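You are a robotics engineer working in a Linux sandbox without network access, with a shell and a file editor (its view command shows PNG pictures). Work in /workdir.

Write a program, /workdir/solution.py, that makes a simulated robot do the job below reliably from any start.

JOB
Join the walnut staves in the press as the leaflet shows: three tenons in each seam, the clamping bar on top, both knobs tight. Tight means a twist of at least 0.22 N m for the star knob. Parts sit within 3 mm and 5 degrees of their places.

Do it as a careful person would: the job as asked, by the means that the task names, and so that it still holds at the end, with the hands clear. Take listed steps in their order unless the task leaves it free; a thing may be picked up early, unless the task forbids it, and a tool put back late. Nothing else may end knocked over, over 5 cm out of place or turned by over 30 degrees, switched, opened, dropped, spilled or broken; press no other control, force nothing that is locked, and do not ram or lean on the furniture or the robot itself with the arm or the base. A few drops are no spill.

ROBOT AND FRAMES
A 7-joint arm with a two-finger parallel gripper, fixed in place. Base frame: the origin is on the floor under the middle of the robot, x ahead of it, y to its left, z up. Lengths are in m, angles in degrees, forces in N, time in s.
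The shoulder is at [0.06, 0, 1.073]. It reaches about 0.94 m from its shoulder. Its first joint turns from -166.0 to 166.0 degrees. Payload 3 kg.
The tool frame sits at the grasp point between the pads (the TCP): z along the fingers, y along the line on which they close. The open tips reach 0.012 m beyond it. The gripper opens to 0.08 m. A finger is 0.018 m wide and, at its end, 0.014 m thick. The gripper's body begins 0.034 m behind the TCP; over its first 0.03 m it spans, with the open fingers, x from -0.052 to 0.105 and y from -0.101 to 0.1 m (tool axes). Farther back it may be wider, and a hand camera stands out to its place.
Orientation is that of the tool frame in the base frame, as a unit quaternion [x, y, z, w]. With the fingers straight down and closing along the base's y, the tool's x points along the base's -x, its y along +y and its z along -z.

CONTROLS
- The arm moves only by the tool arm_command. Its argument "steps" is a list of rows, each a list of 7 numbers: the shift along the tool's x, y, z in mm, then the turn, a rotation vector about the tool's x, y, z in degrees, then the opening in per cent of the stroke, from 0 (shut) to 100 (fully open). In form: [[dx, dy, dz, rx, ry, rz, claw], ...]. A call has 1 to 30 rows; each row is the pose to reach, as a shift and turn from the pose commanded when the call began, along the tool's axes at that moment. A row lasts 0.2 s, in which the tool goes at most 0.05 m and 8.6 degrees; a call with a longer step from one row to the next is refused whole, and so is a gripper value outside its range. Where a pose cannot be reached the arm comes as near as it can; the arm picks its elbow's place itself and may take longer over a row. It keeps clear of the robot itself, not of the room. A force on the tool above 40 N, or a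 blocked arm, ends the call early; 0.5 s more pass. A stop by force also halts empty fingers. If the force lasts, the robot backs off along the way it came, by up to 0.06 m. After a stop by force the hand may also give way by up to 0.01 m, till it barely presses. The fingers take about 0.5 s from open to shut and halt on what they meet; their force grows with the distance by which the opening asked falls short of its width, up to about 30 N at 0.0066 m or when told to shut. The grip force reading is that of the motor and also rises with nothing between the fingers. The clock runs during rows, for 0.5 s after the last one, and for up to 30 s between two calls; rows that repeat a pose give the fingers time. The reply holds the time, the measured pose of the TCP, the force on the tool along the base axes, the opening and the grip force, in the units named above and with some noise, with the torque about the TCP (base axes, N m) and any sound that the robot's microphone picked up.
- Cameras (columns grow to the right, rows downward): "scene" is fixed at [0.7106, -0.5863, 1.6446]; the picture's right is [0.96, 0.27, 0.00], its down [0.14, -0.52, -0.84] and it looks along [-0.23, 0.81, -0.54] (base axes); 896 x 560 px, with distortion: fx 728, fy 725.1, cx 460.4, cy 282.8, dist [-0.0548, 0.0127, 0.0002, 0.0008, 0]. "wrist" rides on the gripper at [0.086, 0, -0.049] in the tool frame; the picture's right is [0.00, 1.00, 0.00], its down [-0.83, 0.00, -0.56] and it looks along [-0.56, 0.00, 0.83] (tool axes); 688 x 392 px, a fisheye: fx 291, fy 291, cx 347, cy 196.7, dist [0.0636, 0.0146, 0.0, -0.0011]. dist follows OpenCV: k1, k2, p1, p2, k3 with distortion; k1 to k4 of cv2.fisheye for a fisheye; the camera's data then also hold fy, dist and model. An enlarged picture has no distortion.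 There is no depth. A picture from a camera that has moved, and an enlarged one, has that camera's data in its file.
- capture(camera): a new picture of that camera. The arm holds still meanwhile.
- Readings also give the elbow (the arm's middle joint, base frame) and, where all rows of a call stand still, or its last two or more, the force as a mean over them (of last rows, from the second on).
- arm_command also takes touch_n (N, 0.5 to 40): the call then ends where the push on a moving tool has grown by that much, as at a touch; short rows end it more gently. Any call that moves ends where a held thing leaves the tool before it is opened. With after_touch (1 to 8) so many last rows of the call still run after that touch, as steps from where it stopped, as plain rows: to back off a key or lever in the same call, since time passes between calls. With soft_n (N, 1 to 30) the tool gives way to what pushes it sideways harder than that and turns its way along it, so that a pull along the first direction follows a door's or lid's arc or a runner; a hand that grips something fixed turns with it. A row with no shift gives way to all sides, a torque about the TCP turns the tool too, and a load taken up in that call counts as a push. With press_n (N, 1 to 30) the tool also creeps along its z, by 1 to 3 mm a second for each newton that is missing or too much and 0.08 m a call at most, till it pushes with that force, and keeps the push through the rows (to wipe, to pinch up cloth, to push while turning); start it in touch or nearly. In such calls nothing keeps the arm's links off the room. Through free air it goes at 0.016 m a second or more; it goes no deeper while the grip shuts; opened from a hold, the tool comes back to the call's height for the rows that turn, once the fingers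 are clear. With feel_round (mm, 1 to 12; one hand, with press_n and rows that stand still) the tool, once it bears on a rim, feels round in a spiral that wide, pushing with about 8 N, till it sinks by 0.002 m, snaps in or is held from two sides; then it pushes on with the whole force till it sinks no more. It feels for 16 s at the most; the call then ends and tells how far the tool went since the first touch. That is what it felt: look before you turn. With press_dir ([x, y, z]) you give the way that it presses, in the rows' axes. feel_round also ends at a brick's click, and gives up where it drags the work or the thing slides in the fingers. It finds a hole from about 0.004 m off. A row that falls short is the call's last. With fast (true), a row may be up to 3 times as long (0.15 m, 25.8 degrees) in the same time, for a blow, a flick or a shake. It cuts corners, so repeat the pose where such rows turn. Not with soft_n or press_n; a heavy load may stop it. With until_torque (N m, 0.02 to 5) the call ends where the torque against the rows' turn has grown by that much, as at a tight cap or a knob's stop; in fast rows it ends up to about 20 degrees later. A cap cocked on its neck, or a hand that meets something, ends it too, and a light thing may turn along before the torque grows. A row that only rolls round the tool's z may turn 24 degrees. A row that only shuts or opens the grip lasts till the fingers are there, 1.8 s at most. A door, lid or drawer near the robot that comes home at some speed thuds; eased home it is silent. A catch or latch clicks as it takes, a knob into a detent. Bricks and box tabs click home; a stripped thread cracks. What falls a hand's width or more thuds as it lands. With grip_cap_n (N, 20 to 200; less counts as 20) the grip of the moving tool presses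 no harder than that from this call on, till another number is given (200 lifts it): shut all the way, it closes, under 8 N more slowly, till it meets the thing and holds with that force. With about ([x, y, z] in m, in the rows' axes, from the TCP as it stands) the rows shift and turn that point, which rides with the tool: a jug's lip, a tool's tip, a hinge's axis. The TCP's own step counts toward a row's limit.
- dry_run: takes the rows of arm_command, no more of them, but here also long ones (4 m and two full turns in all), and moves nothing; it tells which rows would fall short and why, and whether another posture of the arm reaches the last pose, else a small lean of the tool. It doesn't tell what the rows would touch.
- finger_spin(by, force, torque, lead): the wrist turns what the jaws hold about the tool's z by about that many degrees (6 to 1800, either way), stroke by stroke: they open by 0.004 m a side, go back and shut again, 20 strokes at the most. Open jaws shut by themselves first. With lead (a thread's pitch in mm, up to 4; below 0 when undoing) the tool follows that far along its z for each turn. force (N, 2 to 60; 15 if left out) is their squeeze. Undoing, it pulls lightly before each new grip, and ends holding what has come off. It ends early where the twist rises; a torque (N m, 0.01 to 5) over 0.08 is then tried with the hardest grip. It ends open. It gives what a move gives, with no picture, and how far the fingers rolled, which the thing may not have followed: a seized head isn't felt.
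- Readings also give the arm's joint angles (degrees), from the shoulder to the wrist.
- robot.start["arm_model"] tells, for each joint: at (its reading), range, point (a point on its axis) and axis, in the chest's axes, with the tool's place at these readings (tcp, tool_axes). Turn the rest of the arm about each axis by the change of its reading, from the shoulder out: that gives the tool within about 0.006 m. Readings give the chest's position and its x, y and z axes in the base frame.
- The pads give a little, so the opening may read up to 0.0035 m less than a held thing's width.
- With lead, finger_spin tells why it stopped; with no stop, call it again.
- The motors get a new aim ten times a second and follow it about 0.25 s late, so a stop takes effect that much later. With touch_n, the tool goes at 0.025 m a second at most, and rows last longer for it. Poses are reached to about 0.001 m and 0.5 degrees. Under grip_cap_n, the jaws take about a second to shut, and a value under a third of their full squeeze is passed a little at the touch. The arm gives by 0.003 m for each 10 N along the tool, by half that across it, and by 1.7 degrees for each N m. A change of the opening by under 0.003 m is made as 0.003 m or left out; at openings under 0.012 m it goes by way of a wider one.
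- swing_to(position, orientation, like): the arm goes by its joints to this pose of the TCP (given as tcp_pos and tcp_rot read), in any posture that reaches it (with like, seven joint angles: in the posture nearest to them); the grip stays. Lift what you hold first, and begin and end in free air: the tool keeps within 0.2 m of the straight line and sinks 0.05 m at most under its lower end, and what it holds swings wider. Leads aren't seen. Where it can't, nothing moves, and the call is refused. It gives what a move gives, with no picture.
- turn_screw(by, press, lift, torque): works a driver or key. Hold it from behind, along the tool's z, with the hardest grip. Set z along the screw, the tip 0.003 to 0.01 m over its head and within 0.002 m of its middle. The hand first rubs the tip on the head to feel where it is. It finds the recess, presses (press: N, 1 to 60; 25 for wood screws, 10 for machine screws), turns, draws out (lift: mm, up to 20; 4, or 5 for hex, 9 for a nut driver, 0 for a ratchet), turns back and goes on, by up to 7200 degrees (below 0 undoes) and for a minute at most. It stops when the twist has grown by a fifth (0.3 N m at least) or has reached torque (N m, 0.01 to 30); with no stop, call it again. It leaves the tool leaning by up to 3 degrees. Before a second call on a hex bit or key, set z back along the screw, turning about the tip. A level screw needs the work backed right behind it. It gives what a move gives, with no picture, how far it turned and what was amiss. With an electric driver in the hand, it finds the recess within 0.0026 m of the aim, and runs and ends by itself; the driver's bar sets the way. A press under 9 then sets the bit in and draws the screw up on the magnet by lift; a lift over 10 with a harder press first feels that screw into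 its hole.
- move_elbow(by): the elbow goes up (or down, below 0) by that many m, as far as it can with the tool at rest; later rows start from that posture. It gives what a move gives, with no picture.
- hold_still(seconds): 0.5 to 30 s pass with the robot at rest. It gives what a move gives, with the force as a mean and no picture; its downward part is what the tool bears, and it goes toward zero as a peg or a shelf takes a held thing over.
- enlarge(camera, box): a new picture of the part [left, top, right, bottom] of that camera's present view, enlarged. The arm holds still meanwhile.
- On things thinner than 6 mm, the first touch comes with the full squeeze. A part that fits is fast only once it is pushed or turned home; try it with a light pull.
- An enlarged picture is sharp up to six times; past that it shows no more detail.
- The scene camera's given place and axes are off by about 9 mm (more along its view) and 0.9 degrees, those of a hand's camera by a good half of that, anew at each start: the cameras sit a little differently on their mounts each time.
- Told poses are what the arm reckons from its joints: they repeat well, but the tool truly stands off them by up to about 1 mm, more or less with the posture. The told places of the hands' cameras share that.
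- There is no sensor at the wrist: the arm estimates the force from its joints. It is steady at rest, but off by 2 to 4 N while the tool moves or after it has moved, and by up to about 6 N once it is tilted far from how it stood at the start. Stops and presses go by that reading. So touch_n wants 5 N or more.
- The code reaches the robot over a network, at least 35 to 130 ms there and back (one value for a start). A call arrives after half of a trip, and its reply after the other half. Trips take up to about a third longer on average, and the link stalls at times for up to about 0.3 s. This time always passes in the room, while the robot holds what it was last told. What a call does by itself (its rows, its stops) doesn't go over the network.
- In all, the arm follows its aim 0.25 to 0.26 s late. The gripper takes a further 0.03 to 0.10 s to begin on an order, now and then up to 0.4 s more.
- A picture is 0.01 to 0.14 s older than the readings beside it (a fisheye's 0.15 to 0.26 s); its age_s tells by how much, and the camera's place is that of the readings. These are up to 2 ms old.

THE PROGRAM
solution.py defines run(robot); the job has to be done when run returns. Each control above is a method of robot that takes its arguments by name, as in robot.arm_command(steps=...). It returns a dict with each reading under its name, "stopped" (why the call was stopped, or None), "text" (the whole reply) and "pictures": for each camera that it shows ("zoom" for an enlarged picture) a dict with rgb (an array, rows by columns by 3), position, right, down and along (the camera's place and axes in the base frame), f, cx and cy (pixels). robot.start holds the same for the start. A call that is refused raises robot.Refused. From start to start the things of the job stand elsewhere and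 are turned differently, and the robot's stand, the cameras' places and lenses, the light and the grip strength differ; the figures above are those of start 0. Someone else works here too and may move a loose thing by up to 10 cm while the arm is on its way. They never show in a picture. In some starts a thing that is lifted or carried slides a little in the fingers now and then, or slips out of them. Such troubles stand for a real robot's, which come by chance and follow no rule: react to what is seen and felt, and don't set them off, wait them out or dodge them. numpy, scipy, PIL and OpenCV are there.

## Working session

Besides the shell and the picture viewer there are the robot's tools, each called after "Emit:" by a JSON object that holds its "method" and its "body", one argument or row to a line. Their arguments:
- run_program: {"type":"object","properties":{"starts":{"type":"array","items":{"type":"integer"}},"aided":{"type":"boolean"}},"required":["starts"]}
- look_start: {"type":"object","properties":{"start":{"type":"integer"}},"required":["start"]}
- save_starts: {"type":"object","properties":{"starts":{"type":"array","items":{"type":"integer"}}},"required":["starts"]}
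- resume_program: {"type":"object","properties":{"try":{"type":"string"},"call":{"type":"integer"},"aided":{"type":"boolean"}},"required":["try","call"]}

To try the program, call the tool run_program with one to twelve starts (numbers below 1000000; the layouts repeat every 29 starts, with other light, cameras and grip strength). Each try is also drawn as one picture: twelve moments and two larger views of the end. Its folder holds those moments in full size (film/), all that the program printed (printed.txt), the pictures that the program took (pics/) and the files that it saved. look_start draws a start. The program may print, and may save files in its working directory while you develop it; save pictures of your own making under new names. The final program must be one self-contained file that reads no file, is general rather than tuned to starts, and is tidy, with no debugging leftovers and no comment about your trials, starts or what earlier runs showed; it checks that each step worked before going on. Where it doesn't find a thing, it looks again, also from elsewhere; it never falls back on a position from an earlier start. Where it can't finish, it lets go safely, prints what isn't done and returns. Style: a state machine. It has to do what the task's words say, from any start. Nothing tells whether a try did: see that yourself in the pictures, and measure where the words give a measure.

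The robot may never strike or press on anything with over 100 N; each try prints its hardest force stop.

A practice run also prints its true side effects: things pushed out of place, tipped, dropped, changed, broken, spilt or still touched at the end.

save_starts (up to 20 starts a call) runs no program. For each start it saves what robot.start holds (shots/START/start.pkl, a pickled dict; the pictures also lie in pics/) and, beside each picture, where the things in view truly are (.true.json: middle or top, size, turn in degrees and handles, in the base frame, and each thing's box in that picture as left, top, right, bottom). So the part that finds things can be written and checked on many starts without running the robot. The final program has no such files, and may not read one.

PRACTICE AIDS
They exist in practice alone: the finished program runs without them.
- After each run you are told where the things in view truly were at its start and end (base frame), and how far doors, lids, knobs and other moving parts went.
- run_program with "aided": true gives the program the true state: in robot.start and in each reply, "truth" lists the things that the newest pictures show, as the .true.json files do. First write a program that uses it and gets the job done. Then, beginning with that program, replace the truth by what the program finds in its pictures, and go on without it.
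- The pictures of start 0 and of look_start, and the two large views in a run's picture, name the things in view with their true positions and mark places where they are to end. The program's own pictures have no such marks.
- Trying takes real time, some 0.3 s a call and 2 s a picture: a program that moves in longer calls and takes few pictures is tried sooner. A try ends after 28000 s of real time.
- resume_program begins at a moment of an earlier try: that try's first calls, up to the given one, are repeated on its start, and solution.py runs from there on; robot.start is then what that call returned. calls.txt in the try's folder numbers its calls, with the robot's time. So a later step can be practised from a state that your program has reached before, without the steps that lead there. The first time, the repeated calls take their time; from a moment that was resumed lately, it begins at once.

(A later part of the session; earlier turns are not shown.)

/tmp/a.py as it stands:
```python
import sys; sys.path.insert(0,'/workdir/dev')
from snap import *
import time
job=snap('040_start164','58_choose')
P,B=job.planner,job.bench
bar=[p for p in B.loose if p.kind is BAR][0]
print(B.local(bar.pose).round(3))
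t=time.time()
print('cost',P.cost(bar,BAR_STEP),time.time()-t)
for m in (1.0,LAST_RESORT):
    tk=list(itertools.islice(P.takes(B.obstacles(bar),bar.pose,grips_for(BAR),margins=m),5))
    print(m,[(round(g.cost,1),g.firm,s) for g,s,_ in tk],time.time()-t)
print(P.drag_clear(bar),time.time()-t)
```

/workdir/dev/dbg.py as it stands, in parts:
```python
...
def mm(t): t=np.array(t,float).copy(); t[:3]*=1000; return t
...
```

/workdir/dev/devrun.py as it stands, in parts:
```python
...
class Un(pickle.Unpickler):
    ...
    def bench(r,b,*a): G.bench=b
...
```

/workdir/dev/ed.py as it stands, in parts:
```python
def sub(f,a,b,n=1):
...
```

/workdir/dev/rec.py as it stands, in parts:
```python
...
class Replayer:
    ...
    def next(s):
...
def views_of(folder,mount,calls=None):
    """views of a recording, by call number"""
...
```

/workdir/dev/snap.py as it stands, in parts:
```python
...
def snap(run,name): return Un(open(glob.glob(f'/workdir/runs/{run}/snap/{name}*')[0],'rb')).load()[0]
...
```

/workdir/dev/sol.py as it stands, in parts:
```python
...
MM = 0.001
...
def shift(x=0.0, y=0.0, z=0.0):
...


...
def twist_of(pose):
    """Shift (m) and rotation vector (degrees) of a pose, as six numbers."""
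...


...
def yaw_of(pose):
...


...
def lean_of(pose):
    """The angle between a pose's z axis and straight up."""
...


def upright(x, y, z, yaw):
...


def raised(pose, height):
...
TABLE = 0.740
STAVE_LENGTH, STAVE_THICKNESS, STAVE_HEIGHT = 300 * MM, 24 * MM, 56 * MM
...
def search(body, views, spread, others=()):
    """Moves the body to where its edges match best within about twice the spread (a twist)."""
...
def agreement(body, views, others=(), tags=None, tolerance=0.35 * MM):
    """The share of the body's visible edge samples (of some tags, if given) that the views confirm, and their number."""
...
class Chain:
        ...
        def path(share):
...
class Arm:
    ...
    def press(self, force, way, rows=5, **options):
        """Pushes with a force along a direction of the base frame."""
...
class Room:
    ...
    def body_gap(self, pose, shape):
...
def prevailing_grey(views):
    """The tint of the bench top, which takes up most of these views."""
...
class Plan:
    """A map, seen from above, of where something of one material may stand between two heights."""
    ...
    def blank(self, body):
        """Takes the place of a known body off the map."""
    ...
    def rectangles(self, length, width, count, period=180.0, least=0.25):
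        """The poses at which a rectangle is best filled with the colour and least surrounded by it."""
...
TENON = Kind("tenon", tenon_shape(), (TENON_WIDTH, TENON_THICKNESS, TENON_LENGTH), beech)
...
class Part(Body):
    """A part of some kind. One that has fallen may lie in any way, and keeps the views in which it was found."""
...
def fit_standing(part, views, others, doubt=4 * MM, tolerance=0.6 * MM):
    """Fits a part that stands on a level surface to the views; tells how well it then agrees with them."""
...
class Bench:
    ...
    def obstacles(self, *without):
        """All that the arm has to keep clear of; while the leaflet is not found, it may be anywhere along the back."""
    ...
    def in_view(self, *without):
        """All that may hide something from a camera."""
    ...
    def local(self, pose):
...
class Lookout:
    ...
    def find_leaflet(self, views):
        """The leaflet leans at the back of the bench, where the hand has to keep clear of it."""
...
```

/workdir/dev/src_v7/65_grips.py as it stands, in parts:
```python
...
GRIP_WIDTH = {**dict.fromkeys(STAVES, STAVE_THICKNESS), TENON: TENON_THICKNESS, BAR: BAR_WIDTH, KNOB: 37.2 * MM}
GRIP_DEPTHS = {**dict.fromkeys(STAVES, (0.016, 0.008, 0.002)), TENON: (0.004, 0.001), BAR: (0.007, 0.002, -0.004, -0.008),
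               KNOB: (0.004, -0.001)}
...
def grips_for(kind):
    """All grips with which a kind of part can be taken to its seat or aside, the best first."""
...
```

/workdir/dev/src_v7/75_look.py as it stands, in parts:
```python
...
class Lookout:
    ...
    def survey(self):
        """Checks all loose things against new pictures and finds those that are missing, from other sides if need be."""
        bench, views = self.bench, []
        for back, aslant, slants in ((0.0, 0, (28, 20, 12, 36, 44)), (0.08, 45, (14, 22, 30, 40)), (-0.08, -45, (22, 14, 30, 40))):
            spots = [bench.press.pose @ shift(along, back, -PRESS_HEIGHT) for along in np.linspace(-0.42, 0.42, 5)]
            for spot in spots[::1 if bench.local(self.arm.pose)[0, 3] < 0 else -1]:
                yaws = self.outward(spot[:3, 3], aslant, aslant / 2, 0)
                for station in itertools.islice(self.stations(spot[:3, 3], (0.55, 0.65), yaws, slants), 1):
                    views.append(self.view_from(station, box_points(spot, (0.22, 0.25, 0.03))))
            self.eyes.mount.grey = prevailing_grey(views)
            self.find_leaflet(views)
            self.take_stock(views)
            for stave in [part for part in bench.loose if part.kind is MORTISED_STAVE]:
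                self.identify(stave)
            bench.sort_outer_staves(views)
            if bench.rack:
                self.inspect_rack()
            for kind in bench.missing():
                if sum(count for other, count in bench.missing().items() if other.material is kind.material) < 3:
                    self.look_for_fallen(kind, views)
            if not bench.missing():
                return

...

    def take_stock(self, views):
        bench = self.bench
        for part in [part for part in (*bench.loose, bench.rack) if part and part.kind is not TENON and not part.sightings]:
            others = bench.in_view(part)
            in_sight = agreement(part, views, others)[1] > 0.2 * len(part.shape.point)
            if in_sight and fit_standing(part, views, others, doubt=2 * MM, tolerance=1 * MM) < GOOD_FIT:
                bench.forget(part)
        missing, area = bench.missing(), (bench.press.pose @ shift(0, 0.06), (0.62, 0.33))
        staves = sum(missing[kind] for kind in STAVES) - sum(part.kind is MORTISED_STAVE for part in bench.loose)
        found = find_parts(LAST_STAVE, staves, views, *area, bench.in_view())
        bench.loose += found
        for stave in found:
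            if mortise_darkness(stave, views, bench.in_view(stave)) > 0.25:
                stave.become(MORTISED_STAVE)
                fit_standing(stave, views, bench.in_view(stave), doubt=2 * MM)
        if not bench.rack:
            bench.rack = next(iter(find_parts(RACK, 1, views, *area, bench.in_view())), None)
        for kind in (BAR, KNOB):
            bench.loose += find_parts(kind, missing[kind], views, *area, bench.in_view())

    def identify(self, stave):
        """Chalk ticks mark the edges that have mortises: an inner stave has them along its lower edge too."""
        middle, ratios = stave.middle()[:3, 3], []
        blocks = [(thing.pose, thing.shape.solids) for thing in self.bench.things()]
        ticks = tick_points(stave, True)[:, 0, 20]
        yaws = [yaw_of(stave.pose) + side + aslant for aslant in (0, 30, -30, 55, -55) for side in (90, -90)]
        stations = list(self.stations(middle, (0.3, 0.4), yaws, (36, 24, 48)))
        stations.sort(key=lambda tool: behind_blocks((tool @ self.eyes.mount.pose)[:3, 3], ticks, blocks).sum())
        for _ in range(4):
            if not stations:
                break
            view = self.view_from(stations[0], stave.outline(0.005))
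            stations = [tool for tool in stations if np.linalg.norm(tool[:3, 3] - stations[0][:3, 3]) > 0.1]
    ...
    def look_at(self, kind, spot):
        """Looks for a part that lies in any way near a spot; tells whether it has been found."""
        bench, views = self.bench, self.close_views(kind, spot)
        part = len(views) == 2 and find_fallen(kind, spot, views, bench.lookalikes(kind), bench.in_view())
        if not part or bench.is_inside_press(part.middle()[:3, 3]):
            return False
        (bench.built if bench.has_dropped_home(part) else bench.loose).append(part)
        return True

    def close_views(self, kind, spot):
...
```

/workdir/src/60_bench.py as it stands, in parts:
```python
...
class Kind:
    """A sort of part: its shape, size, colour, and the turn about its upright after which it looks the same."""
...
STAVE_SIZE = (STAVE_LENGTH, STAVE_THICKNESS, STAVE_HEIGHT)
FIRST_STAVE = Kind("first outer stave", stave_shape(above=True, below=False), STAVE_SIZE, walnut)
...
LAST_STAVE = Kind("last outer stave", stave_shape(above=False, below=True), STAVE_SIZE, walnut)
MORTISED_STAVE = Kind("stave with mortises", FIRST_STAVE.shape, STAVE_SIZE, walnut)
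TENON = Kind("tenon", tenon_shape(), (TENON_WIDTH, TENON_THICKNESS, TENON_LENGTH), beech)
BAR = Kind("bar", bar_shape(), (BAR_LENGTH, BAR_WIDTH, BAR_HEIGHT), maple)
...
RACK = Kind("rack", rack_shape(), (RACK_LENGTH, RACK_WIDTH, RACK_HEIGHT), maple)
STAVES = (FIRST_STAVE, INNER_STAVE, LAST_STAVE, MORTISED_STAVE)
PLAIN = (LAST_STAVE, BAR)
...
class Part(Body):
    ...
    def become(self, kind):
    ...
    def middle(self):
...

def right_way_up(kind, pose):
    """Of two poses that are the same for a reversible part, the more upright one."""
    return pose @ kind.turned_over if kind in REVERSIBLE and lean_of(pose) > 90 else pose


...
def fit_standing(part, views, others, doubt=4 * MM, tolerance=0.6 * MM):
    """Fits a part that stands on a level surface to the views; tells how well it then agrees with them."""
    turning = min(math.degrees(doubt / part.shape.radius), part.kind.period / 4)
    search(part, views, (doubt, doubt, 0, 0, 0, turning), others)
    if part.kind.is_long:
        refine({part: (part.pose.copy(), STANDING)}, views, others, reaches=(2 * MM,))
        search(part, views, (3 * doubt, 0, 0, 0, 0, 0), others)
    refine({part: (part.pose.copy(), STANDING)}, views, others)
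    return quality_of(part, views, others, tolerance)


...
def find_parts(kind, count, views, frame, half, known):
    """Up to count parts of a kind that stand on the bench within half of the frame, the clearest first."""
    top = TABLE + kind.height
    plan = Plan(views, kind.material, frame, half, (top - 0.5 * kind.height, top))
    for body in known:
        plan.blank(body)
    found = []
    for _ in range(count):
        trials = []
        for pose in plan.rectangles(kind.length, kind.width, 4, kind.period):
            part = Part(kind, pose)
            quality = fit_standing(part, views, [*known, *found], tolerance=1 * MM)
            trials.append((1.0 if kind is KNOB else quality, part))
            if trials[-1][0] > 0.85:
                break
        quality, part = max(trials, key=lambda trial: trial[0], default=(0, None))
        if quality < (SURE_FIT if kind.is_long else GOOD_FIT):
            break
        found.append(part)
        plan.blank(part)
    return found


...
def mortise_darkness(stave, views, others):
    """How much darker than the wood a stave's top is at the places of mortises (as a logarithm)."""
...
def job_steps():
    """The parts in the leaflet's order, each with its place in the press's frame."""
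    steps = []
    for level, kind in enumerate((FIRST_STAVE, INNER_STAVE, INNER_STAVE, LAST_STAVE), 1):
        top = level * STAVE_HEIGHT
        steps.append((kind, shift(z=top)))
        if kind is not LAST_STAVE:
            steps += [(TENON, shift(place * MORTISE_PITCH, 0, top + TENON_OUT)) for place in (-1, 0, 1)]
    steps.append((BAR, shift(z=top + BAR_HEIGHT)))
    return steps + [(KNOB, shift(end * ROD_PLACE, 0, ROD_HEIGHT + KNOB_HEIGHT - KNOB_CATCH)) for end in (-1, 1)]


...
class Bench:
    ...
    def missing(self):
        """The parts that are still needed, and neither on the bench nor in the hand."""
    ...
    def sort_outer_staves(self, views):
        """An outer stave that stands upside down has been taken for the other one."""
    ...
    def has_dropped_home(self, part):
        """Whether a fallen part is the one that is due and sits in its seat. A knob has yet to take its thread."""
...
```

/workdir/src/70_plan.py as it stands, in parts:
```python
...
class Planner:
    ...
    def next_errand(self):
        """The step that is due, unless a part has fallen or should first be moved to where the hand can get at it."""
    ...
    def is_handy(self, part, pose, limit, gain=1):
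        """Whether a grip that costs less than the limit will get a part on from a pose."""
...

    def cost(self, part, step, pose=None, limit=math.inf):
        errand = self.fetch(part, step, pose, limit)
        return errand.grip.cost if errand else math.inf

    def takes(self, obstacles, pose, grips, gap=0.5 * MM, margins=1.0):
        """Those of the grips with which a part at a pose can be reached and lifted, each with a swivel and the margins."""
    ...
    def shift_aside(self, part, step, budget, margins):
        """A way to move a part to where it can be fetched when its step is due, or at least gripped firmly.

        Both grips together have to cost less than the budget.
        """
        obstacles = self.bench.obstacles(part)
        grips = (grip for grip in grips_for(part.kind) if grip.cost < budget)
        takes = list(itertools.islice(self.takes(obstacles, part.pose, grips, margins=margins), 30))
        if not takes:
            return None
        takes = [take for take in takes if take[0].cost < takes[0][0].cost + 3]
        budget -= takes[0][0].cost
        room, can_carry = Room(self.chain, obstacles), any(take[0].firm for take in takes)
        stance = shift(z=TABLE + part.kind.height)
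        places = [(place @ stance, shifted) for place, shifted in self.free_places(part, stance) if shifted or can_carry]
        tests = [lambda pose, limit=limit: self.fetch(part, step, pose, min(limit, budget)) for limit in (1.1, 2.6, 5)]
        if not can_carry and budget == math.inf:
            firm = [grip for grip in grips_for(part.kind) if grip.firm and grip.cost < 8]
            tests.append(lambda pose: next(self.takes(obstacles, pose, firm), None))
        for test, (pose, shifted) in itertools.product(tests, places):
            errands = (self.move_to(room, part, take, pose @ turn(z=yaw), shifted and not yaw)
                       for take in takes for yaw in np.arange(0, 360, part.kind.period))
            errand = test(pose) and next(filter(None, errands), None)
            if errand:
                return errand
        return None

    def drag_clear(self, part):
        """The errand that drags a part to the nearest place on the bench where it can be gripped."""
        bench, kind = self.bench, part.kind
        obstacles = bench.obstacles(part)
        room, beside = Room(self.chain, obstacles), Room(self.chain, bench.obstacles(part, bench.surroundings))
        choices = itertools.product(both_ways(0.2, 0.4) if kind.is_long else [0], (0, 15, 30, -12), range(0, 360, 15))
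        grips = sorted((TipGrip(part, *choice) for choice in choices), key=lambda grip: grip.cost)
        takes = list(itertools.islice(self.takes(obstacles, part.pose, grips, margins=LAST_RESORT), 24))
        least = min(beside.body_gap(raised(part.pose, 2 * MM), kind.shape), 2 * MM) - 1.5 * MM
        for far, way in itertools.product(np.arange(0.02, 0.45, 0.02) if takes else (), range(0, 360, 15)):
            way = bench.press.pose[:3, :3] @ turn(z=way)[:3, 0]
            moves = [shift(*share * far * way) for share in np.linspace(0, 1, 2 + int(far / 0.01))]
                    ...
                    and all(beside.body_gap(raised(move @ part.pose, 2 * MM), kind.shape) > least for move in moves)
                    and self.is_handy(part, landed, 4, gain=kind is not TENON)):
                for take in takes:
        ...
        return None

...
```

```bash
cd /workdir; cat > /tmp/e.py <<'E'
from ed import *
f='src/70_plan.py'
sub(f,'''    def cost(self, part, step, pose=None, limit=math.inf):''','''    def can_grip(self, part, pose, gap=0.5 * MM):
        """Whether a part that stands at a pose can be gripped firmly as the bench now is."""
        firm = (grip for grip in grips_for(part.kind) if grip.firm and grip.cost < 8)
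        return any(self.takes(self.bench.obstacles(part), pose, firm, gap))

    def cost(self, part, step, pose=None, limit=math.inf):''')
sub(f,'''            firm = [grip for grip in grips_for(part.kind) if grip.firm and grip.cost < 8]
            tests.append(lambda pose: next(self.takes(obstacles, pose, firm), None))
''','''            tests.append(lambda pose: self.can_grip(part, pose, 3 * MM))
''')
sub(f,'''        least = min(beside.body_gap(raised(part.pose, 2 * MM), kind.shape), 2 * MM) - 1.5 * MM
''','''        least = min(beside.body_gap(raised(part.pose, 2 * MM), kind.shape), 2 * MM) - 1.5 * MM
        hemmed_in = kind.is_long and not part.sightings and not self.can_grip(part, part.pose)
''')
sub(f,'''                    and self.is_handy(part, landed, 4, gain=kind is not TENON)):''','''                    and (self.can_grip(part, landed, 3 * MM) if hemmed_in
                         else self.is_handy(part, landed, 4, gain=kind is not TENON))):''')
f='src/65_grips.py'
sub(f,'-0.004, -0.008)','-0.004, -0.009)')
E
PYTHONPATH=dev python3 /tmp/e.py; ./build.sh; cat >> /tmp/a.py <<'E'
e=P.next_errand(); print(e.way,e.grip.cost,e.grip.hold.round(3),B.local(e.goal).round(3))
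E
python3 /tmp/a.py; W=220 dev/lg 040_start160 0 130 | head -70; cat dev/rec.py; sed -n 1,40p dev/t_survey.py
```

```text
[[-1.    -0.01   0.001  0.001]
 [ 0.01  -1.    -0.002  0.07 ]
 [ 0.001 -0.002  1.     0.004]
 [ 0.     0.     0.     1.   ]]
cost inf 2.2233335971832275
1.0 [(5.7, False, 0.0), (5.7, False, 0.0), (6.2, False, 0.0), (6.2, False, 0.0), (6.2, False, 0.0)] 2.7609519958496094
0.3 [(5.7, False, 0.0), (5.7, False, 0.0), (6.2, False, 0.0), (6.2, False, 0.0), (6.2, False, 0.0)] 3.334235429763794
<sol.Errand object at 0x7f31605396a0> 5.340927362442017
slide 5.666666666666666 [[ 1.     0.     0.     0.   ]
 [ 0.    -1.    -0.     0.   ]
 [ 0.     0.    -1.     0.009]
 [ 0.     0.     0.     1.   ]] [[-1.    -0.01  -0.     0.011]
 [ 0.01  -1.     0.002  0.087]
 [-0.001  0.002  1.     0.004]
 [ 0.     0.     0.     1.   ]]
[0 0s] calibrate
[19 27s] mounts [4.5 -1.4 -1.4 -0.2 -0.2 -0.1] [320.112 475.828 757.999 0.083 -0.009 -45.031]
[19 27s] survey
[37 50s] leaflet [-316.4 150.9 -10.7 59.7 0 0.2]
[37 50s] stock stave with mortises [328 -207.7 37.4 -0.2 0 173.7] 1.0
[37 50s] stock last outer stave [-333.1 -40.4 38.5 0 0.1 90.8] 1.0
[37 50s] stock stave with mortises [-253.8 -79 38.4 0.1 0.1 103.4] 1.0
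[37 50s] stock bar [21 -124.7 3.9 0.2 0 176.1] 0.99
[37 50s] stock knob [-42.8 169 5 0 0 -20.5] 0.87
[37 50s] stock knob [112.6 114.8 4.8 0 0 -14.6] 0.85
[37 50s] stock rack [348.3 -59.6 6.6 0 -0.1 145.8] 0.96
[41 64s] ticks [0.73 0.78 0.78]
[46 73s] ticks [0.01 0.01 0]
[51 88s] rack [348.2 -60.4 7 0 -0.1 145.7] [(0.85), (0.99), (0.97), (0.85), (0.89), (0.93), (0.87), (0.93), (0.96)]
[59 106s] fallen inner stave [-495.5 -44.8 -14.3] (array([-464.4, -49.4, 37.6, 0 , -0.1, -128.4]), 0, (0.95))
[59 106s] cpu 11s
[59 106s] choose
[59 106s] errand turn inner stave Face at [-464.4 -49.4 37.6 0 -0.1 -128.4] lean0 o0 slant0 l0 sw0 m1.0 cost0.0 -> False
[59 106s] approach
[63 121s] confirm True [-464.2 -49.4 37.5 -0.1 -0.1 -128.4] 0.98
[63 121s] grasp
[64 127s] touch [0.3 0.7 0.1 -0.1 0.2 0.1] F [1.5, 0.9, 0.5] w 0.0381
[65 128s] lift
[66 130s] check_load
[67 130s] load None [0.77 0.25 -0.21 0 0.42 0.07] [0.98 89] w 0.0239
[67 130s] carry
[67 130s] deliver turn [-464.7 -30.4 37.9 -0.1 0 51.5] lean 0 slant 0 sw 0.0 miny -49.4
[71 144s] set_down
[72 144s] load None [0.54 0.18 -0.3 0 0.4 0.04] [0.99 88] w 0.0239
[73 150s] stop: stopped in row 21: the force on the tool changed by as much as was asked; the commanded pose now lies on the row's line, as far along as the tool got heard: None F [0.3, 0.5, -2.4] w 0.0239 at [-464.8 -30
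[73 150s] touch [0.2 -0.1 -3.5 -0.1 -0.1 -0.3] F [0.3, 0.5, -2.4] w 0.0239
[75 154s] check_stance
[75 154s] survey
[92 176s] leaflet [-316.4 150.9 -10.7 59.7 0 0.2]
[92 176s] stock inner stave [327.6 -207.7 38.1 -0.1 -0.1 173.7] 1.0
[92 176s] stock last outer stave [-333.4 -40 38.1 0.1 0.2 90.8] 0.99
[92 176s] stock first outer stave [-254.1 -78.6 37.9 0.2 0.2 103.3] 0.98
[92 176s] stock bar [20.7 -124.5 4.1 0 0.1 176] 0.99
[92 176s] stock knob [-42.9 169.1 5.2 0 0 -20.2] 0.84
[92 176s] stock knob [112.5 115.2 4.8 0 0 -14.5] 0.83
[92 176s] stock rack [347.6 -59.8 7.6 0 -0.1 145.7] 0.99
[95 183s] rack [348.2 -60.2 7.3 0 -0.1 145.7] [(0.87), (0.97), (0.97), (0.95), (0.99), (0.94), (0.86), (0.97), (0.96)]
[106 204s] fallen inner stave [-496.2 -26.2 -14.3] (array([-464.9, -30.1, 37.4, 0 , -0.1, -128.3]), 0, (0.98))
[106 204s] choose
[106 204s] errand turn inner stave Face at [-464.9 -30.1 37.4 0 -0.1 -128.3] lean0 o0 slant0 l0 sw0 m1.0 cost0.0 -> False
[106 204s] approach
[113 223s] confirm True [-464.8 -30.1 37.3 0 0 -128.4] 1.0
[113 223s] grasp
[114 229s] touch [0.1 0.2 0 -0.1 -0.1 0] F [2.5, 0.6, 0.8] w 0.0378
[115 230s] lift
[116 232s] check_load
[117 232s] load None [0.46 0.16 0.28 0 0.48 0.06] [0.97 86] w 0.0239
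[117 232s] carry
[117 232s] deliver turn [-475 -48 37.9 -0.1 0 51.6] lean 0 slant 0 sw 0.0 miny -48.2
[122 245s] set_down
[123 245s] load None [0.15 0.15 0.13 0 0.37 0.03] [0.99 88] w 0.0239
[124 251s] stop: stopped in row 21: the force on the tool changed by as much as was asked; the commanded pose now lies on the row's line, as far along as the tool got heard: None F [1.6, 0.7, -1.4] w 0.0239 at [-475.3 -4
[124 251s] touch [0 -0.5 -3.4 0.3 0 0.1] F [1.6, 0.7, -1.4] w 0.0239
[126 254s] check_stance
[126 254s] survey
import pickle,glob,os,time,numpy as np,cv2,traceback
class Recorder:
    def __init__(s,robot):
        s._r=robot; s.Refused=robot.Refused; s.start=robot.start; s.calls=[]; s.t0=time.time(); s.tr=0
    def __getattr__(s,name):
        def f(**kw):
            t=time.time()
            if len(s.calls)>1500 or t-s.t0>4200: print('CALL LIMIT'); raise SystemExit
            try: r=getattr(s._r,name)(**kw)
            except s._r.Refused as e:
                s.calls.append((name,kw,('refused',str(e)))); raise
            s.tr+=time.time()-t
            c=dict(r); c['pictures']={k:{a:b for a,b in p.items() if a!='rgb'} for k,p in r.get('pictures',{}).items()}
            s.calls.append((name,kw,c)); return r
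        return f
    def save(s):
        pickle.dump((s.start,s.calls),open('rec.pkl','wb'))
        print(f'real {time.time()-s.t0:.0f}s, of that in calls {s.tr:.0f}s, {len(s.calls)} calls')
class End(BaseException): pass
class Replayer:
    class Refused(Exception): pass
    def __init__(s,folder,stop=None):
        s.folder=folder; s.start,s.calls=pickle.load(open(folder+'/rec.pkl','rb')); s.i=0; s.stop=stop
        s.files=[f for f in sorted(glob.glob(folder+'/pics/*.png'),key=lambda f:int(os.path.basename(f).split('_')[0])) if not os.path.basename(f).startswith('000')]
        n=sum(len(c[2]['pictures']) for c in s.calls if isinstance(c[2],dict)); s.files=s.files[len(s.files)-n:]; s.k=0
    def next(s):
        name,kw,c=s.calls[s.i]; s.i+=1
        if isinstance(c,tuple): return name,kw,c
        c=dict(c); c['pictures']={k:dict(p) for k,p in c['pictures'].items()}
        for p in c['pictures'].values(): p['rgb']=cv2.imread(s.files[s.k])[:,:,::-1].copy(); s.k+=1
        return name,kw,c
    def __getattr__(s,name):
        def f(**kw):
            if s.i>=len(s.calls) or s.i==s.stop: raise End()
            if s.calls[s.i][0]!=name: print('replay diverges at',s.i,name,'recorded',s.calls[s.i][0]); raise End()
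            _,_,c=s.next()
            if isinstance(c,tuple): raise s.Refused(c[1])
            return c
        return f
def views_of(folder,mount,calls=None):
    """views of a recording, by call number"""
    import sol
    start,C=pickle.load(open(folder+'/rec.pkl','rb')); V={}
    files=[f for f in sorted(glob.glob(folder+'/pics/*.png'),key=lambda f:int(os.path.basename(f).split('_')[0])) if not os.path.basename(f).startswith('000')]
    n=sum(len(c[2]['pictures']) for c in C if isinstance(c[2],dict)); files=files[len(files)-n:]; k=0
    arm=sol.Arm.__new__(sol.Arm)
    if 'tcp_pos' in start: arm.note(start)
    for i,(name,kw,c) in enumerate(C,1):
        if isinstance(c,tuple): continue
        if 'tcp_pos' in c: arm.note(c)
        for p in c['pictures'].values():
            if name=='enlarge' and (calls is None or i in calls):
                p=dict(p,rgb=cv2.imread(files[k])[:,:,::-1].copy()); V[i]=sol.View(p,mount,arm.pose,arm.width)
            k+=1
    return V
def run_with(robot,fn):
    r=Recorder(robot)
    try: fn(r)
    except Exception: traceback.print_exc(file=__import__('sys').stdout)
    finally: r.save()
from cal import *
L=pickle.load(open('dev/layouts.pkl','rb'))
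def err(p,T):
    c=p.middle()[:3,3]; t=min(T,key=lambda t:np.linalg.norm(c-t['centre'])); return t['name'][:5],np.round((c-t['centre'])*1000,1),round(wrap(yaw_of(p.pose)-t['yaw'],p.kind.period),1)
for f in sys.argv[1:]:
    V,eyes,arm,press=calibrate(f,False); T=L[int(f.split('start')[1])%29][1]
    S=[v for v in V if v.on_wrist][-9:-6]; print(f)
    known=[press]; F=press.pose@shift(0,0.067)
    lf=Body(leaflet_shape(),press.pose@LEAFLET_NEAR)
    for kind,n in ((LAST_STAVE,4),(RACK,1),(BAR,1),(KNOB,2)):
        t=time.time(); parts=find_parts(kind,n,S,F,(0.62,0.34),known); known+=parts
        for p in parts:
            oth=[k for k in known if k is not p]; x=''
            if kind is LAST_STAVE:
                d=mortise_darkness(p,S,oth)
                if d>0.25: p.kind,p.shape=INNER_STAVE,INNER_STAVE.shape; fit_standing(p,S,oth)
                x=(round(d,2),[np.round(sum([tick_contrasts(p,v,oth,lo) for v in S],[]),2).tolist() for lo in (0,1)])
            print('  ',kind.name[:5],round(p.quality,2),*(err(p,T) if kind is not RACK else [mm(twist_of(inverse(press.pose)@p.pose))]),x)
        if len(parts)<n: print('   t',round(time.time()-t,1),len(parts),'of',n)
```

```bash
cd /workdir; cat > /tmp/b.py <<'E'
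import sys; sys.path.insert(0,'/workdir/dev')
from snap import *
import rec
job=snap('040_start160','19_survey'); B=job.bench
V=rec.views_of('runs/040_start160',job.eyes.mount,range(20,38)); views=list(V.values()); print(list(V))
job.eyes.mount.grey=prevailing_grey(views); print(job.eyes.mount.grey)
job.lookout.find_leaflet(views)
kind=LAST_STAVE; top=TABLE+kind.height
plan=Plan(views,kind.material,B.press.pose@shift(0,0.06),(0.62,0.33),(top-0.5*kind.height,top))
ims=[plan.share.copy()]
known=B.in_view(); found=[]
for b in known: plan.blank(b)
for k in range(4):
    tr=[]
    for pose in plan.rectangles(kind.length,kind.width,4):
        p=Part(kind,pose); q=fit_standing(p,views,[*known,*found],tolerance=1*MM); tr.append((q,p))
        print(k,mm(twist_of(B.local(pose))),mm(twist_of(B.local(p.pose))),round(q,2),agreement(p,views,[*known,*found],tolerance=1*MM),agreement(p,views,[*known,*found],['end'],1.5*MM))
    if not tr: break
    q,p=max(tr,key=lambda t:t[0]); found.append(p); plan.blank(p)
ims.append(plan.share)
a=np.uint8(255*np.vstack([i[::-1] for i in ims])); a=cv2.cvtColor(a,cv2.COLOR_GRAY2BGR)
b=np.vstack([cv2.resize(v.rgb[:,:,::-1],(580,330)) for v in views[:2]])
cv2.imwrite('/tmp/o.png',np.hstack([a[:660],b[:660]]))
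E
python3 /tmp/b.py
```

```text
[23, 27, 31, 34, 37]
[0.057 0.065]
0 [ 325.985 -207.948   37.919    0.       0.     175.325] [ 327.988 -207.689   37.587   -0.104   -0.004  173.704] 1.0 (np.float64(1.0), np.int64(487)) (np.float64(1.0), np.int64(67))
0 [-452.015  -61.948   37.919    0.       0.      48.128] [-458.833  -54.529   37.824    0.004    0.019   47.983] 0.49 (np.float64(0.49128469980632666), np.int64(632)) (np.float64(0.5897435897435898), np.int64(120))
0 [-326.015  -39.948   37.919    0.       0.      89.381] [-333.108  -40.382   38.47     0.035    0.127   90.783] 0.98 (np.float64(0.9758874748827864), np.int64(698)) (np.float64(1.0), np.int64(80))
0 [-246.015  -79.948   37.919   -0.      -0.      99.695] [-253.856  -79.009   38.352    0.056    0.088  103.358] 1.0 (np.float64(0.9964788732394366), np.int64(712)) (np.float64(0.9908256880733946), np.int64(112))
1 [-452.015  -61.948   37.919    0.       0.      48.128] [-458.833  -54.529   37.824    0.004    0.019   47.983] 0.49 (np.float64(0.49128469980632666), np.int64(632)) (np.float64(0.5897435897435898), np.int64(120))
1 [-326.015  -39.948   37.919    0.       0.      89.381] [-333.108  -40.382   38.47     0.035    0.127   90.783] 0.98 (np.float64(0.9758874748827864), np.int64(698)) (np.float64(1.0), np.int64(80))
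1 [-246.015  -79.948   37.919   -0.      -0.      99.695] [-253.856  -79.009   38.352    0.056    0.088  103.358] 1.0 (np.float64(0.9964788732394366), np.int64(712)) (np.float64(0.9908256880733946), np.int64(112))
1 [-416.015  -17.948   37.919   -0.       0.      44.691] [-420.344  -20.646   38.402   -0.009    0.001   44.18 ] 0.41 (np.float64(0.4115691489361702), np.int64(649)) (np.float64(0.48484848484848486), np.int64(99))
2 [-452.015  -61.948   37.919    0.       0.      48.128] [-458.833  -54.529   37.824    0.004    0.019   47.983] 0.49 (np.float64(0.49128469980632666), np.int64(632)) (np.float64(0.5897435897435898), np.int64(120))
2 [-326.015  -39.948   37.919    0.       0.      89.381] [-333.107  -40.388   38.471    0.036    0.126   90.783] 1.0 (np.float64(0.9986244841815681), np.int64(659)) (np.float64(1.0), np.int64(80))
2 [-416.015  -17.948   37.919   -0.       0.      44.691] [-420.873  -20.039   38.151   -0.006   -0.011   44.47 ] 0.47 (np.float64(0.4703730797366496), np.int64(613)) (np.float64(0.5822784810126582), np.int64(79))
2 [-230.015  -77.948   37.919   -0.      -0.     103.132] [-229.669  -76.33    38.235    0.014   -0.005  103.319] 0.5 (np.float64(0.5187793427230047), np.int64(712)) (np.float64(0.30275229357798167), np.int64(112))
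3 [-450.015  -59.948   37.919    0.       0.      48.128] [-458.732  -54.685   37.849    0.005    0.018   47.881] 0.59 (np.float64(0.5922570016474464), np.int64(544)) (np.float64(0.8507462686567164), np.int64(67))
3 [-310.015  -45.948   37.919    0.       0.      89.381] [-309.147  -26.921   38.415    0.013   -0.002   90.677] 0.52 (np.float64(0.5576519916142557), np.int64(623)) (np.float64(0.31645569620253167), np.int64(82))
3 [-416.015  -17.948   37.919   -0.       0.      44.691] [-419.734  -19.991   38.167   -0.003   -0.005   44.662] 0.46 (np.float64(0.455521472392638), np.int64(555)) (np.float64(0.6153846153846154), np.int64(78))
3 [-230.015  -77.948   37.919   -0.      -0.     103.132] [-229.669  -76.33    38.235    0.014   -0.005  103.319] 0.5 (np.float64(0.5187793427230047), np.int64(712)) (np.float64(0.30275229357798167), np.int64(112))
```

View /tmp/o.png

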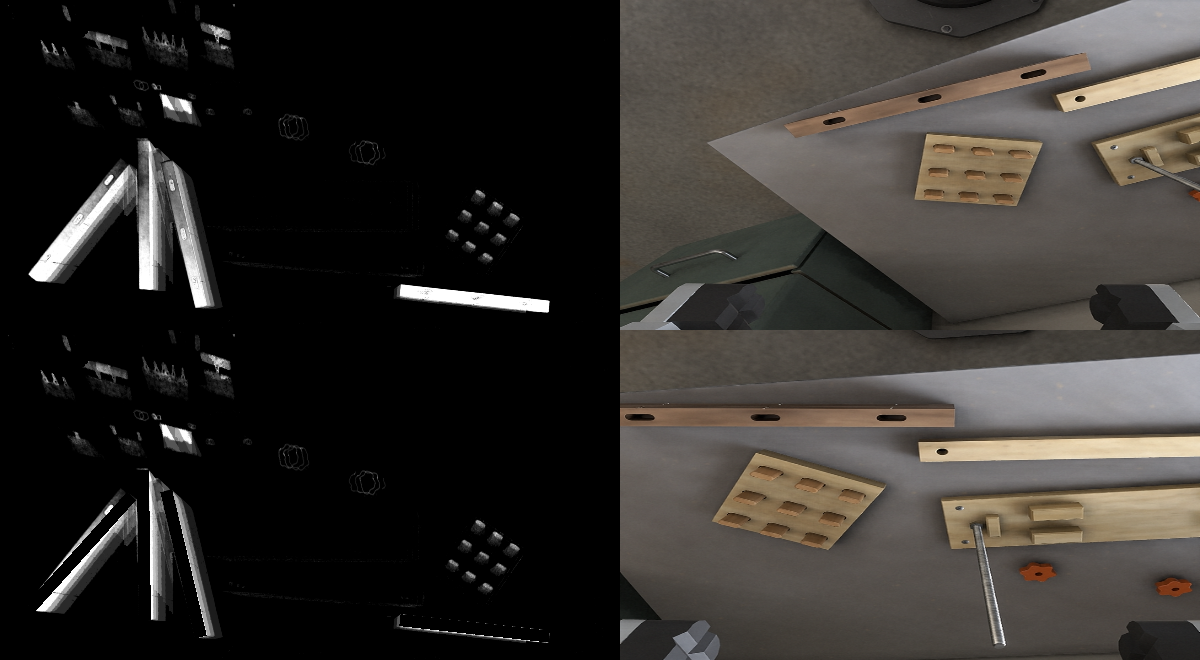

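```bash
cd /workdir; cat > /tmp/e.py <<'E'
from ed import *
f='src/60_bench.py'
sub(f,'''        for pose in plan.rectangles(kind.length, kind.width, 4, kind.period):
            part = Part(kind, pose)
            quality = fit_standing(part, views, [*known, *found], tolerance=1 * MM)
''','''        poses = plan.rectangles(kind.length, kind.width, 4, kind.period)
        for doubt, pose in itertools.product((4 * MM, 11 * MM) if kind.is_long else (4 * MM,), poses):
            part = Part(kind, pose)
            quality = fit_standing(part, views, [*known, *found], doubt, 1 * MM)
''')
sub(f,'''        search(part, views, (3 * doubt, 0, 0, 0, 0, 0), others)''','''        search(part, views, (min(3 * doubt, 0.012), 0, 0, 0, 0, 0), others)''')
sub(f,'''def right_way_up(kind, pose):''','''def stands_on_bench(kind, pose):
    return lean_of(pose) < 3 and abs(pose[2, 3] - kind.height - TABLE) < 3 * MM


def right_way_up(kind, pose):''')
f='src/75_look.py'
sub(f,'''            self.take_stock(views)
            for stave in [part for part in bench.loose if part.kind is MORTISED_STAVE]:
                self.identify(stave)
            bench.sort_outer_staves(views)
''','''            self.sort_staves(self.take_stock(views), views)
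''')
sub(f,'''    def take_stock(self, views):
        bench = self.bench
''','''    def take_stock(self, views):
        """Checks and completes the parts that stand on the bench. Gives the new staves, whose kinds are not yet known."""
        bench = self.bench
''')
sub(f,'''        staves = sum(missing[kind] for kind in STAVES) - sum(part.kind is MORTISED_STAVE for part in bench.loose)
        found = find_parts(LAST_STAVE, staves, views, *area, bench.in_view())
        bench.loose += found
        for stave in found:
            if mortise_darkness(stave, views, bench.in_view(stave)) > 0.25:
                stave.become(MORTISED_STAVE)
                fit_standing(stave, views, bench.in_view(stave), doubt=2 * MM)
''','''        staves = find_parts(LAST_STAVE, sum(missing[kind] for kind in STAVES), views, *area, bench.in_view())
        bench.loose += staves
''')
sub(f,'''            bench.loose += find_parts(kind, missing[kind], views, *area, bench.in_view())

    def identify(self, stave):
''','''            bench.loose += find_parts(kind, missing[kind], views, *area, bench.in_view())
        return staves

    def sort_staves(self, staves, views):
        """Tells the kinds of newly found staves, which count as plain ones till then."""
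        for stave in staves:
            if mortise_darkness(stave, views, self.bench.in_view(stave)) > 0.25:
                stave.become(FIRST_STAVE)
                fit_standing(stave, views, self.bench.in_view(stave), doubt=2 * MM)
                self.identify(stave)
        self.bench.sort_outer_staves(views)

    def identify(self, stave):
''')
sub(f,'''        (bench.built if bench.has_dropped_home(part) else bench.loose).append(part)
        return True
''','''        if kind in STAVES and any(stands_on_bench(kind, pose) for pose in (part.pose, part.pose @ kind.turned_over)):
            part = Part(LAST_STAVE, upright(*part.middle()[:2, 3], TABLE + STAVE_HEIGHT, yaw_of(part.pose)))
            bench.loose.append(part)
            self.sort_staves([part], views)
            return True
        if kind is not TENON and stands_on_bench(kind, part.pose):
            part.sightings = ()
        (bench.built if bench.has_dropped_home(part) else bench.loose).append(part)
        return True
''')
f='src/60_bench.py'
sub(f,'''MORTISED_STAVE = Kind("stave with mortises", FIRST_STAVE.shape, STAVE_SIZE, walnut)
''','')
sub(f,', LAST_STAVE, MORTISED_STAVE)',', LAST_STAVE)')
E
PYTHONPATH=dev python3 /tmp/e.py; ./build.sh; grep -n MORTISED src/*.py dev/devrun.py dev/dbg.py; cat dev/devrun.py
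```

```text
"""dev harness: logging, snapshots, resume"""
import sys,os,io,pickle,time,traceback,functools
import numpy as np, cv2
import rec, sol, dbg
from sol import *
from dbg import mm, overlay
KINDS={k.name:k for k in vars(sol).values() if isinstance(k,Kind)}
LOG=open('log.txt','w')
class G: robot=None; job=None; base=0; t=0; reply={}; depth=0; quiet=0
def ncalls(): return G.base+len(G.robot.calls)
def log(*a): print(f'[{ncalls()} {G.t:.0f}s]',*a,file=LOG,flush=True)
class Pk(pickle.Pickler):
    def persistent_id(s,o):
        if o is G.robot: return 'robot'
        if isinstance(o,Kind): return 'K'+o.name
        if isinstance(o,Shape):
            for k in KINDS.values():
                if k.shape is o: return 'S'+k.name
class Un(pickle.Unpickler):
    def persistent_load(s,i): return G.robot if i=='robot' else KINDS[i[1:]] if i[0]=='K' else KINDS[i[1:]].shape
def loc(p):
    b=G.job.bench or getattr(G,'bench',None)
    return np.round(mm(twist_of(b.local(p) if b else p)),1)
def pos(part):
    if part.held: return 'held',np.round(mm(twist_of(G.job.errand.grip.hold@part.pose)),2)
    return loc(part.pose)
def describe(e):
    g=e.grip; t=g.on(e.part.pose); l=twist_of(g.lean)[3]
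    return f'{e.way} {e.part.kind.name} {type(g).__name__[:4]} at {loc(e.part.pose)} lean{lean_of(e.part.pose):.0f} o{g.hold[0,3]*1000:.0f} slant{slant_of(t):.0f} l{l:.0f} sw{e.swivel:.0f} m{e.margins} cost{g.cost:.1f} -> {e.goal is not None and loc(e.goal)}'
def after(owner,name,fn):
    if not hasattr(owner,name): return
    f=getattr(owner,name)
    @functools.wraps(f)
    def w(*a,**k):
        r=f(*a,**k)
        try: fn(r,*a,**k)
        except Exception: log('LOGERR',name,traceback.format_exc())
        return r
    setattr(owner,name,w)
def save(name,view,bodies,others=()):
    os.makedirs('ov',exist_ok=True); cv2.imwrite(f'ov/{ncalls()}_{name}.jpg',overlay(view,bodies,others))
def install():
    def noted(r,arm,reply):
        G.t=reply['time_s']; G.reply=reply
        if G.robot.calls and G.job and (reply['stopped'] or reply.get('heard')): log('      stop:',(reply['stopped'] or '')[:150],'heard:',reply.get('heard'),'F',reply['force'],'w',reply['width'],'at',loc(arm.pose)[:3])
    after(Arm,'note',noted)
    def shot(v,*a,**k): G.view=v
    after(Eyes,'shoot',shot)
    def bench(r,b,*a): G.bench=b
    after(Bench,'__init__',bench)
    after(Arm,'touch',lambda r,arm,*g,**k: log('    touch',np.round(mm(twist_of(inverse(g[-1])@arm.pose)),1),'F',G.reply['force'],'w',arm.width))
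    after(Arm,'press',lambda r,arm,*g,**k: log('    press',k,np.round(mm(twist_of(inverse(G.job.seat_pose)@arm.pose@G.job.bench.held.pose)),1) if G.job.bench.held and G.job.seat_pose is not None else '','F',G.reply['force'],'w',arm.width))
    after(Lookout,'calibrate',lambda r,s,v: log('    mounts',np.round(mm(twist_of(s.eyes.mount.error)),1),mm(twist_of(s.bench.press.pose))))
    after(Lookout,'find_leaflet',lambda r,s,v: log('    leaflet',s.bench.leaflet and loc(s.bench.leaflet.pose)))
    after(Lookout,'take_stock',lambda r,s,v: [log('    stock',p.kind.name,loc(p.pose),round(quality_of(p,v,s.bench.in_view(p),MM),2)) for p in [*s.bench.loose,s.bench.rack] if p and not s.bench.in_rack(p)])
    after(sol,'tick_ratios',lambda r,st,v,o: (log('    ticks',np.round(r,2)),save('id',v,[st],o)))
    after(Lookout,'inspect_rack',lambda r,s: log('    rack',s.bench.rack and loc(s.bench.rack.pose),[round(quality_of(p,[G.view],s.bench.in_view(p),0.4*MM),2) for p in s.bench.loose if p.kind is TENON]))
    def conf(r,s,p,*a): o=s.bench.in_view(p); log('    confirm',r,loc(p.pose),round(quality_of(p,[G.view],o),2)); save('confirm',G.view,[p],o)
    after(Lookout,'confirm',conf)
    def load(r,p,v): log('    load',r,pos(p)[1],np.round(agreement(p,[v]),2),'w',v.opening); save('load',v,[p])
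    after(sol,'fit_in_hand',load); after(sol,'fit_swung',load)
    def ends(r,s): p=s.bench.held; log('    ends',pos(p)[1],np.round(agreement(p,[G.view],s.bench.things(),'end',0.7*MM),2)); save('ends',G.view,[p],s.bench.things())
    after(Lookout,'measure_ends',lambda r,s,p: (log('    ends',loc(p.pose)),save('ends',G.view,[p],s.bench.in_view(p))))
    after(Arm,'twist_after',lambda r,arm,a: log('    twist',a,round(r,2),'w',arm.width))
    def built(r,s,p,*a): log('    built',loc(p.pose),r,round(quality_of(p,[G.view],s.bench.in_view(p)),2)); save('built',G.view,[p],s.bench.in_view(p))
    after(Lookout,'measure_built',built); after(Lookout,'measure_knob',built)
    def fallen(r,kind,spot,views,known,others):
        log('    fallen',kind.name,loc(shift(*spot))[:3],r and (loc(r.pose),round(lean_of(r.pose)),round(quality_of(r,views,others),2)))
        for i,v in enumerate(views): save(f'fallen{i}',v,[r] if r else [],others)
    after(sol,'find_fallen',fallen)
    after(Planner,'delivery',lambda r,s,e,a: log('    deliver',e.way,loc(e.goal),'lean',round(lean_of(e.goal)),'slant',round(slant_of(r.goal)),'sw',r.swivel,'joints'*bool(r.postures),'miny',min([loc(p)[1] for p in r.poses]+[0])))
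    after(Planner,'next_errand',lambda r,s: log('    errand',r and describe(r)))
    try:
        import devmore; devmore.install(sys.modules[__name__])
    except ImportError: pass
    for name,f in list(vars(Job).items()):
        if callable(f) and f.__code__.co_argcount==1 and name not in('report','check_grip'):
            def make(name,f):
                @functools.wraps(f)
                def w(s):
                    if G.depth: return f(s)
                    os.makedirs('snap',exist_ok=True)
                    with open(f'snap/{ncalls()}_{name}.pkl','wb') as o: Pk(o).dump((s,name,ncalls()))
                    t=time.process_time(); log(name); G.depth=1
                    try: return f(s)
                    except (Trouble,G.robot.Refused) as e: log('TROUBLE',name,e); raise
                    except Exception: log('TROUBLE',traceback.format_exc()); raise
                    finally:
                        G.depth=0
                        if time.process_time()-t>6: log(f'    cpu {time.process_time()-t:.0f}s')
                        if G.stop and G.stop(s,name): raise SystemExit
                return w
            setattr(Job,name,make(name,f))
def load_snap(path):
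    return Un(open(path,'rb')).load()
def main(robot,snap=None,stop=None,hook=None):
    G.robot=r=rec.Recorder(robot); G.stop=stop; install()
    try:
        if snap:
            job,name,G.base=load_snap(snap); G.job=job; job.arm.note(robot.start) if 'tcp_pos' in robot.start else None
            name=(hook and hook(job)) or name
            job.run(getattr(job,name))
        else:
            G.job=job=Job(r); job.run(job.calibrate)
    except SystemExit: print('stopped on purpose')
    except Exception: traceback.print_exc(file=sys.stdout); log(traceback.format_exc())
    finally: r.save(); print('sim time',G.t)
```

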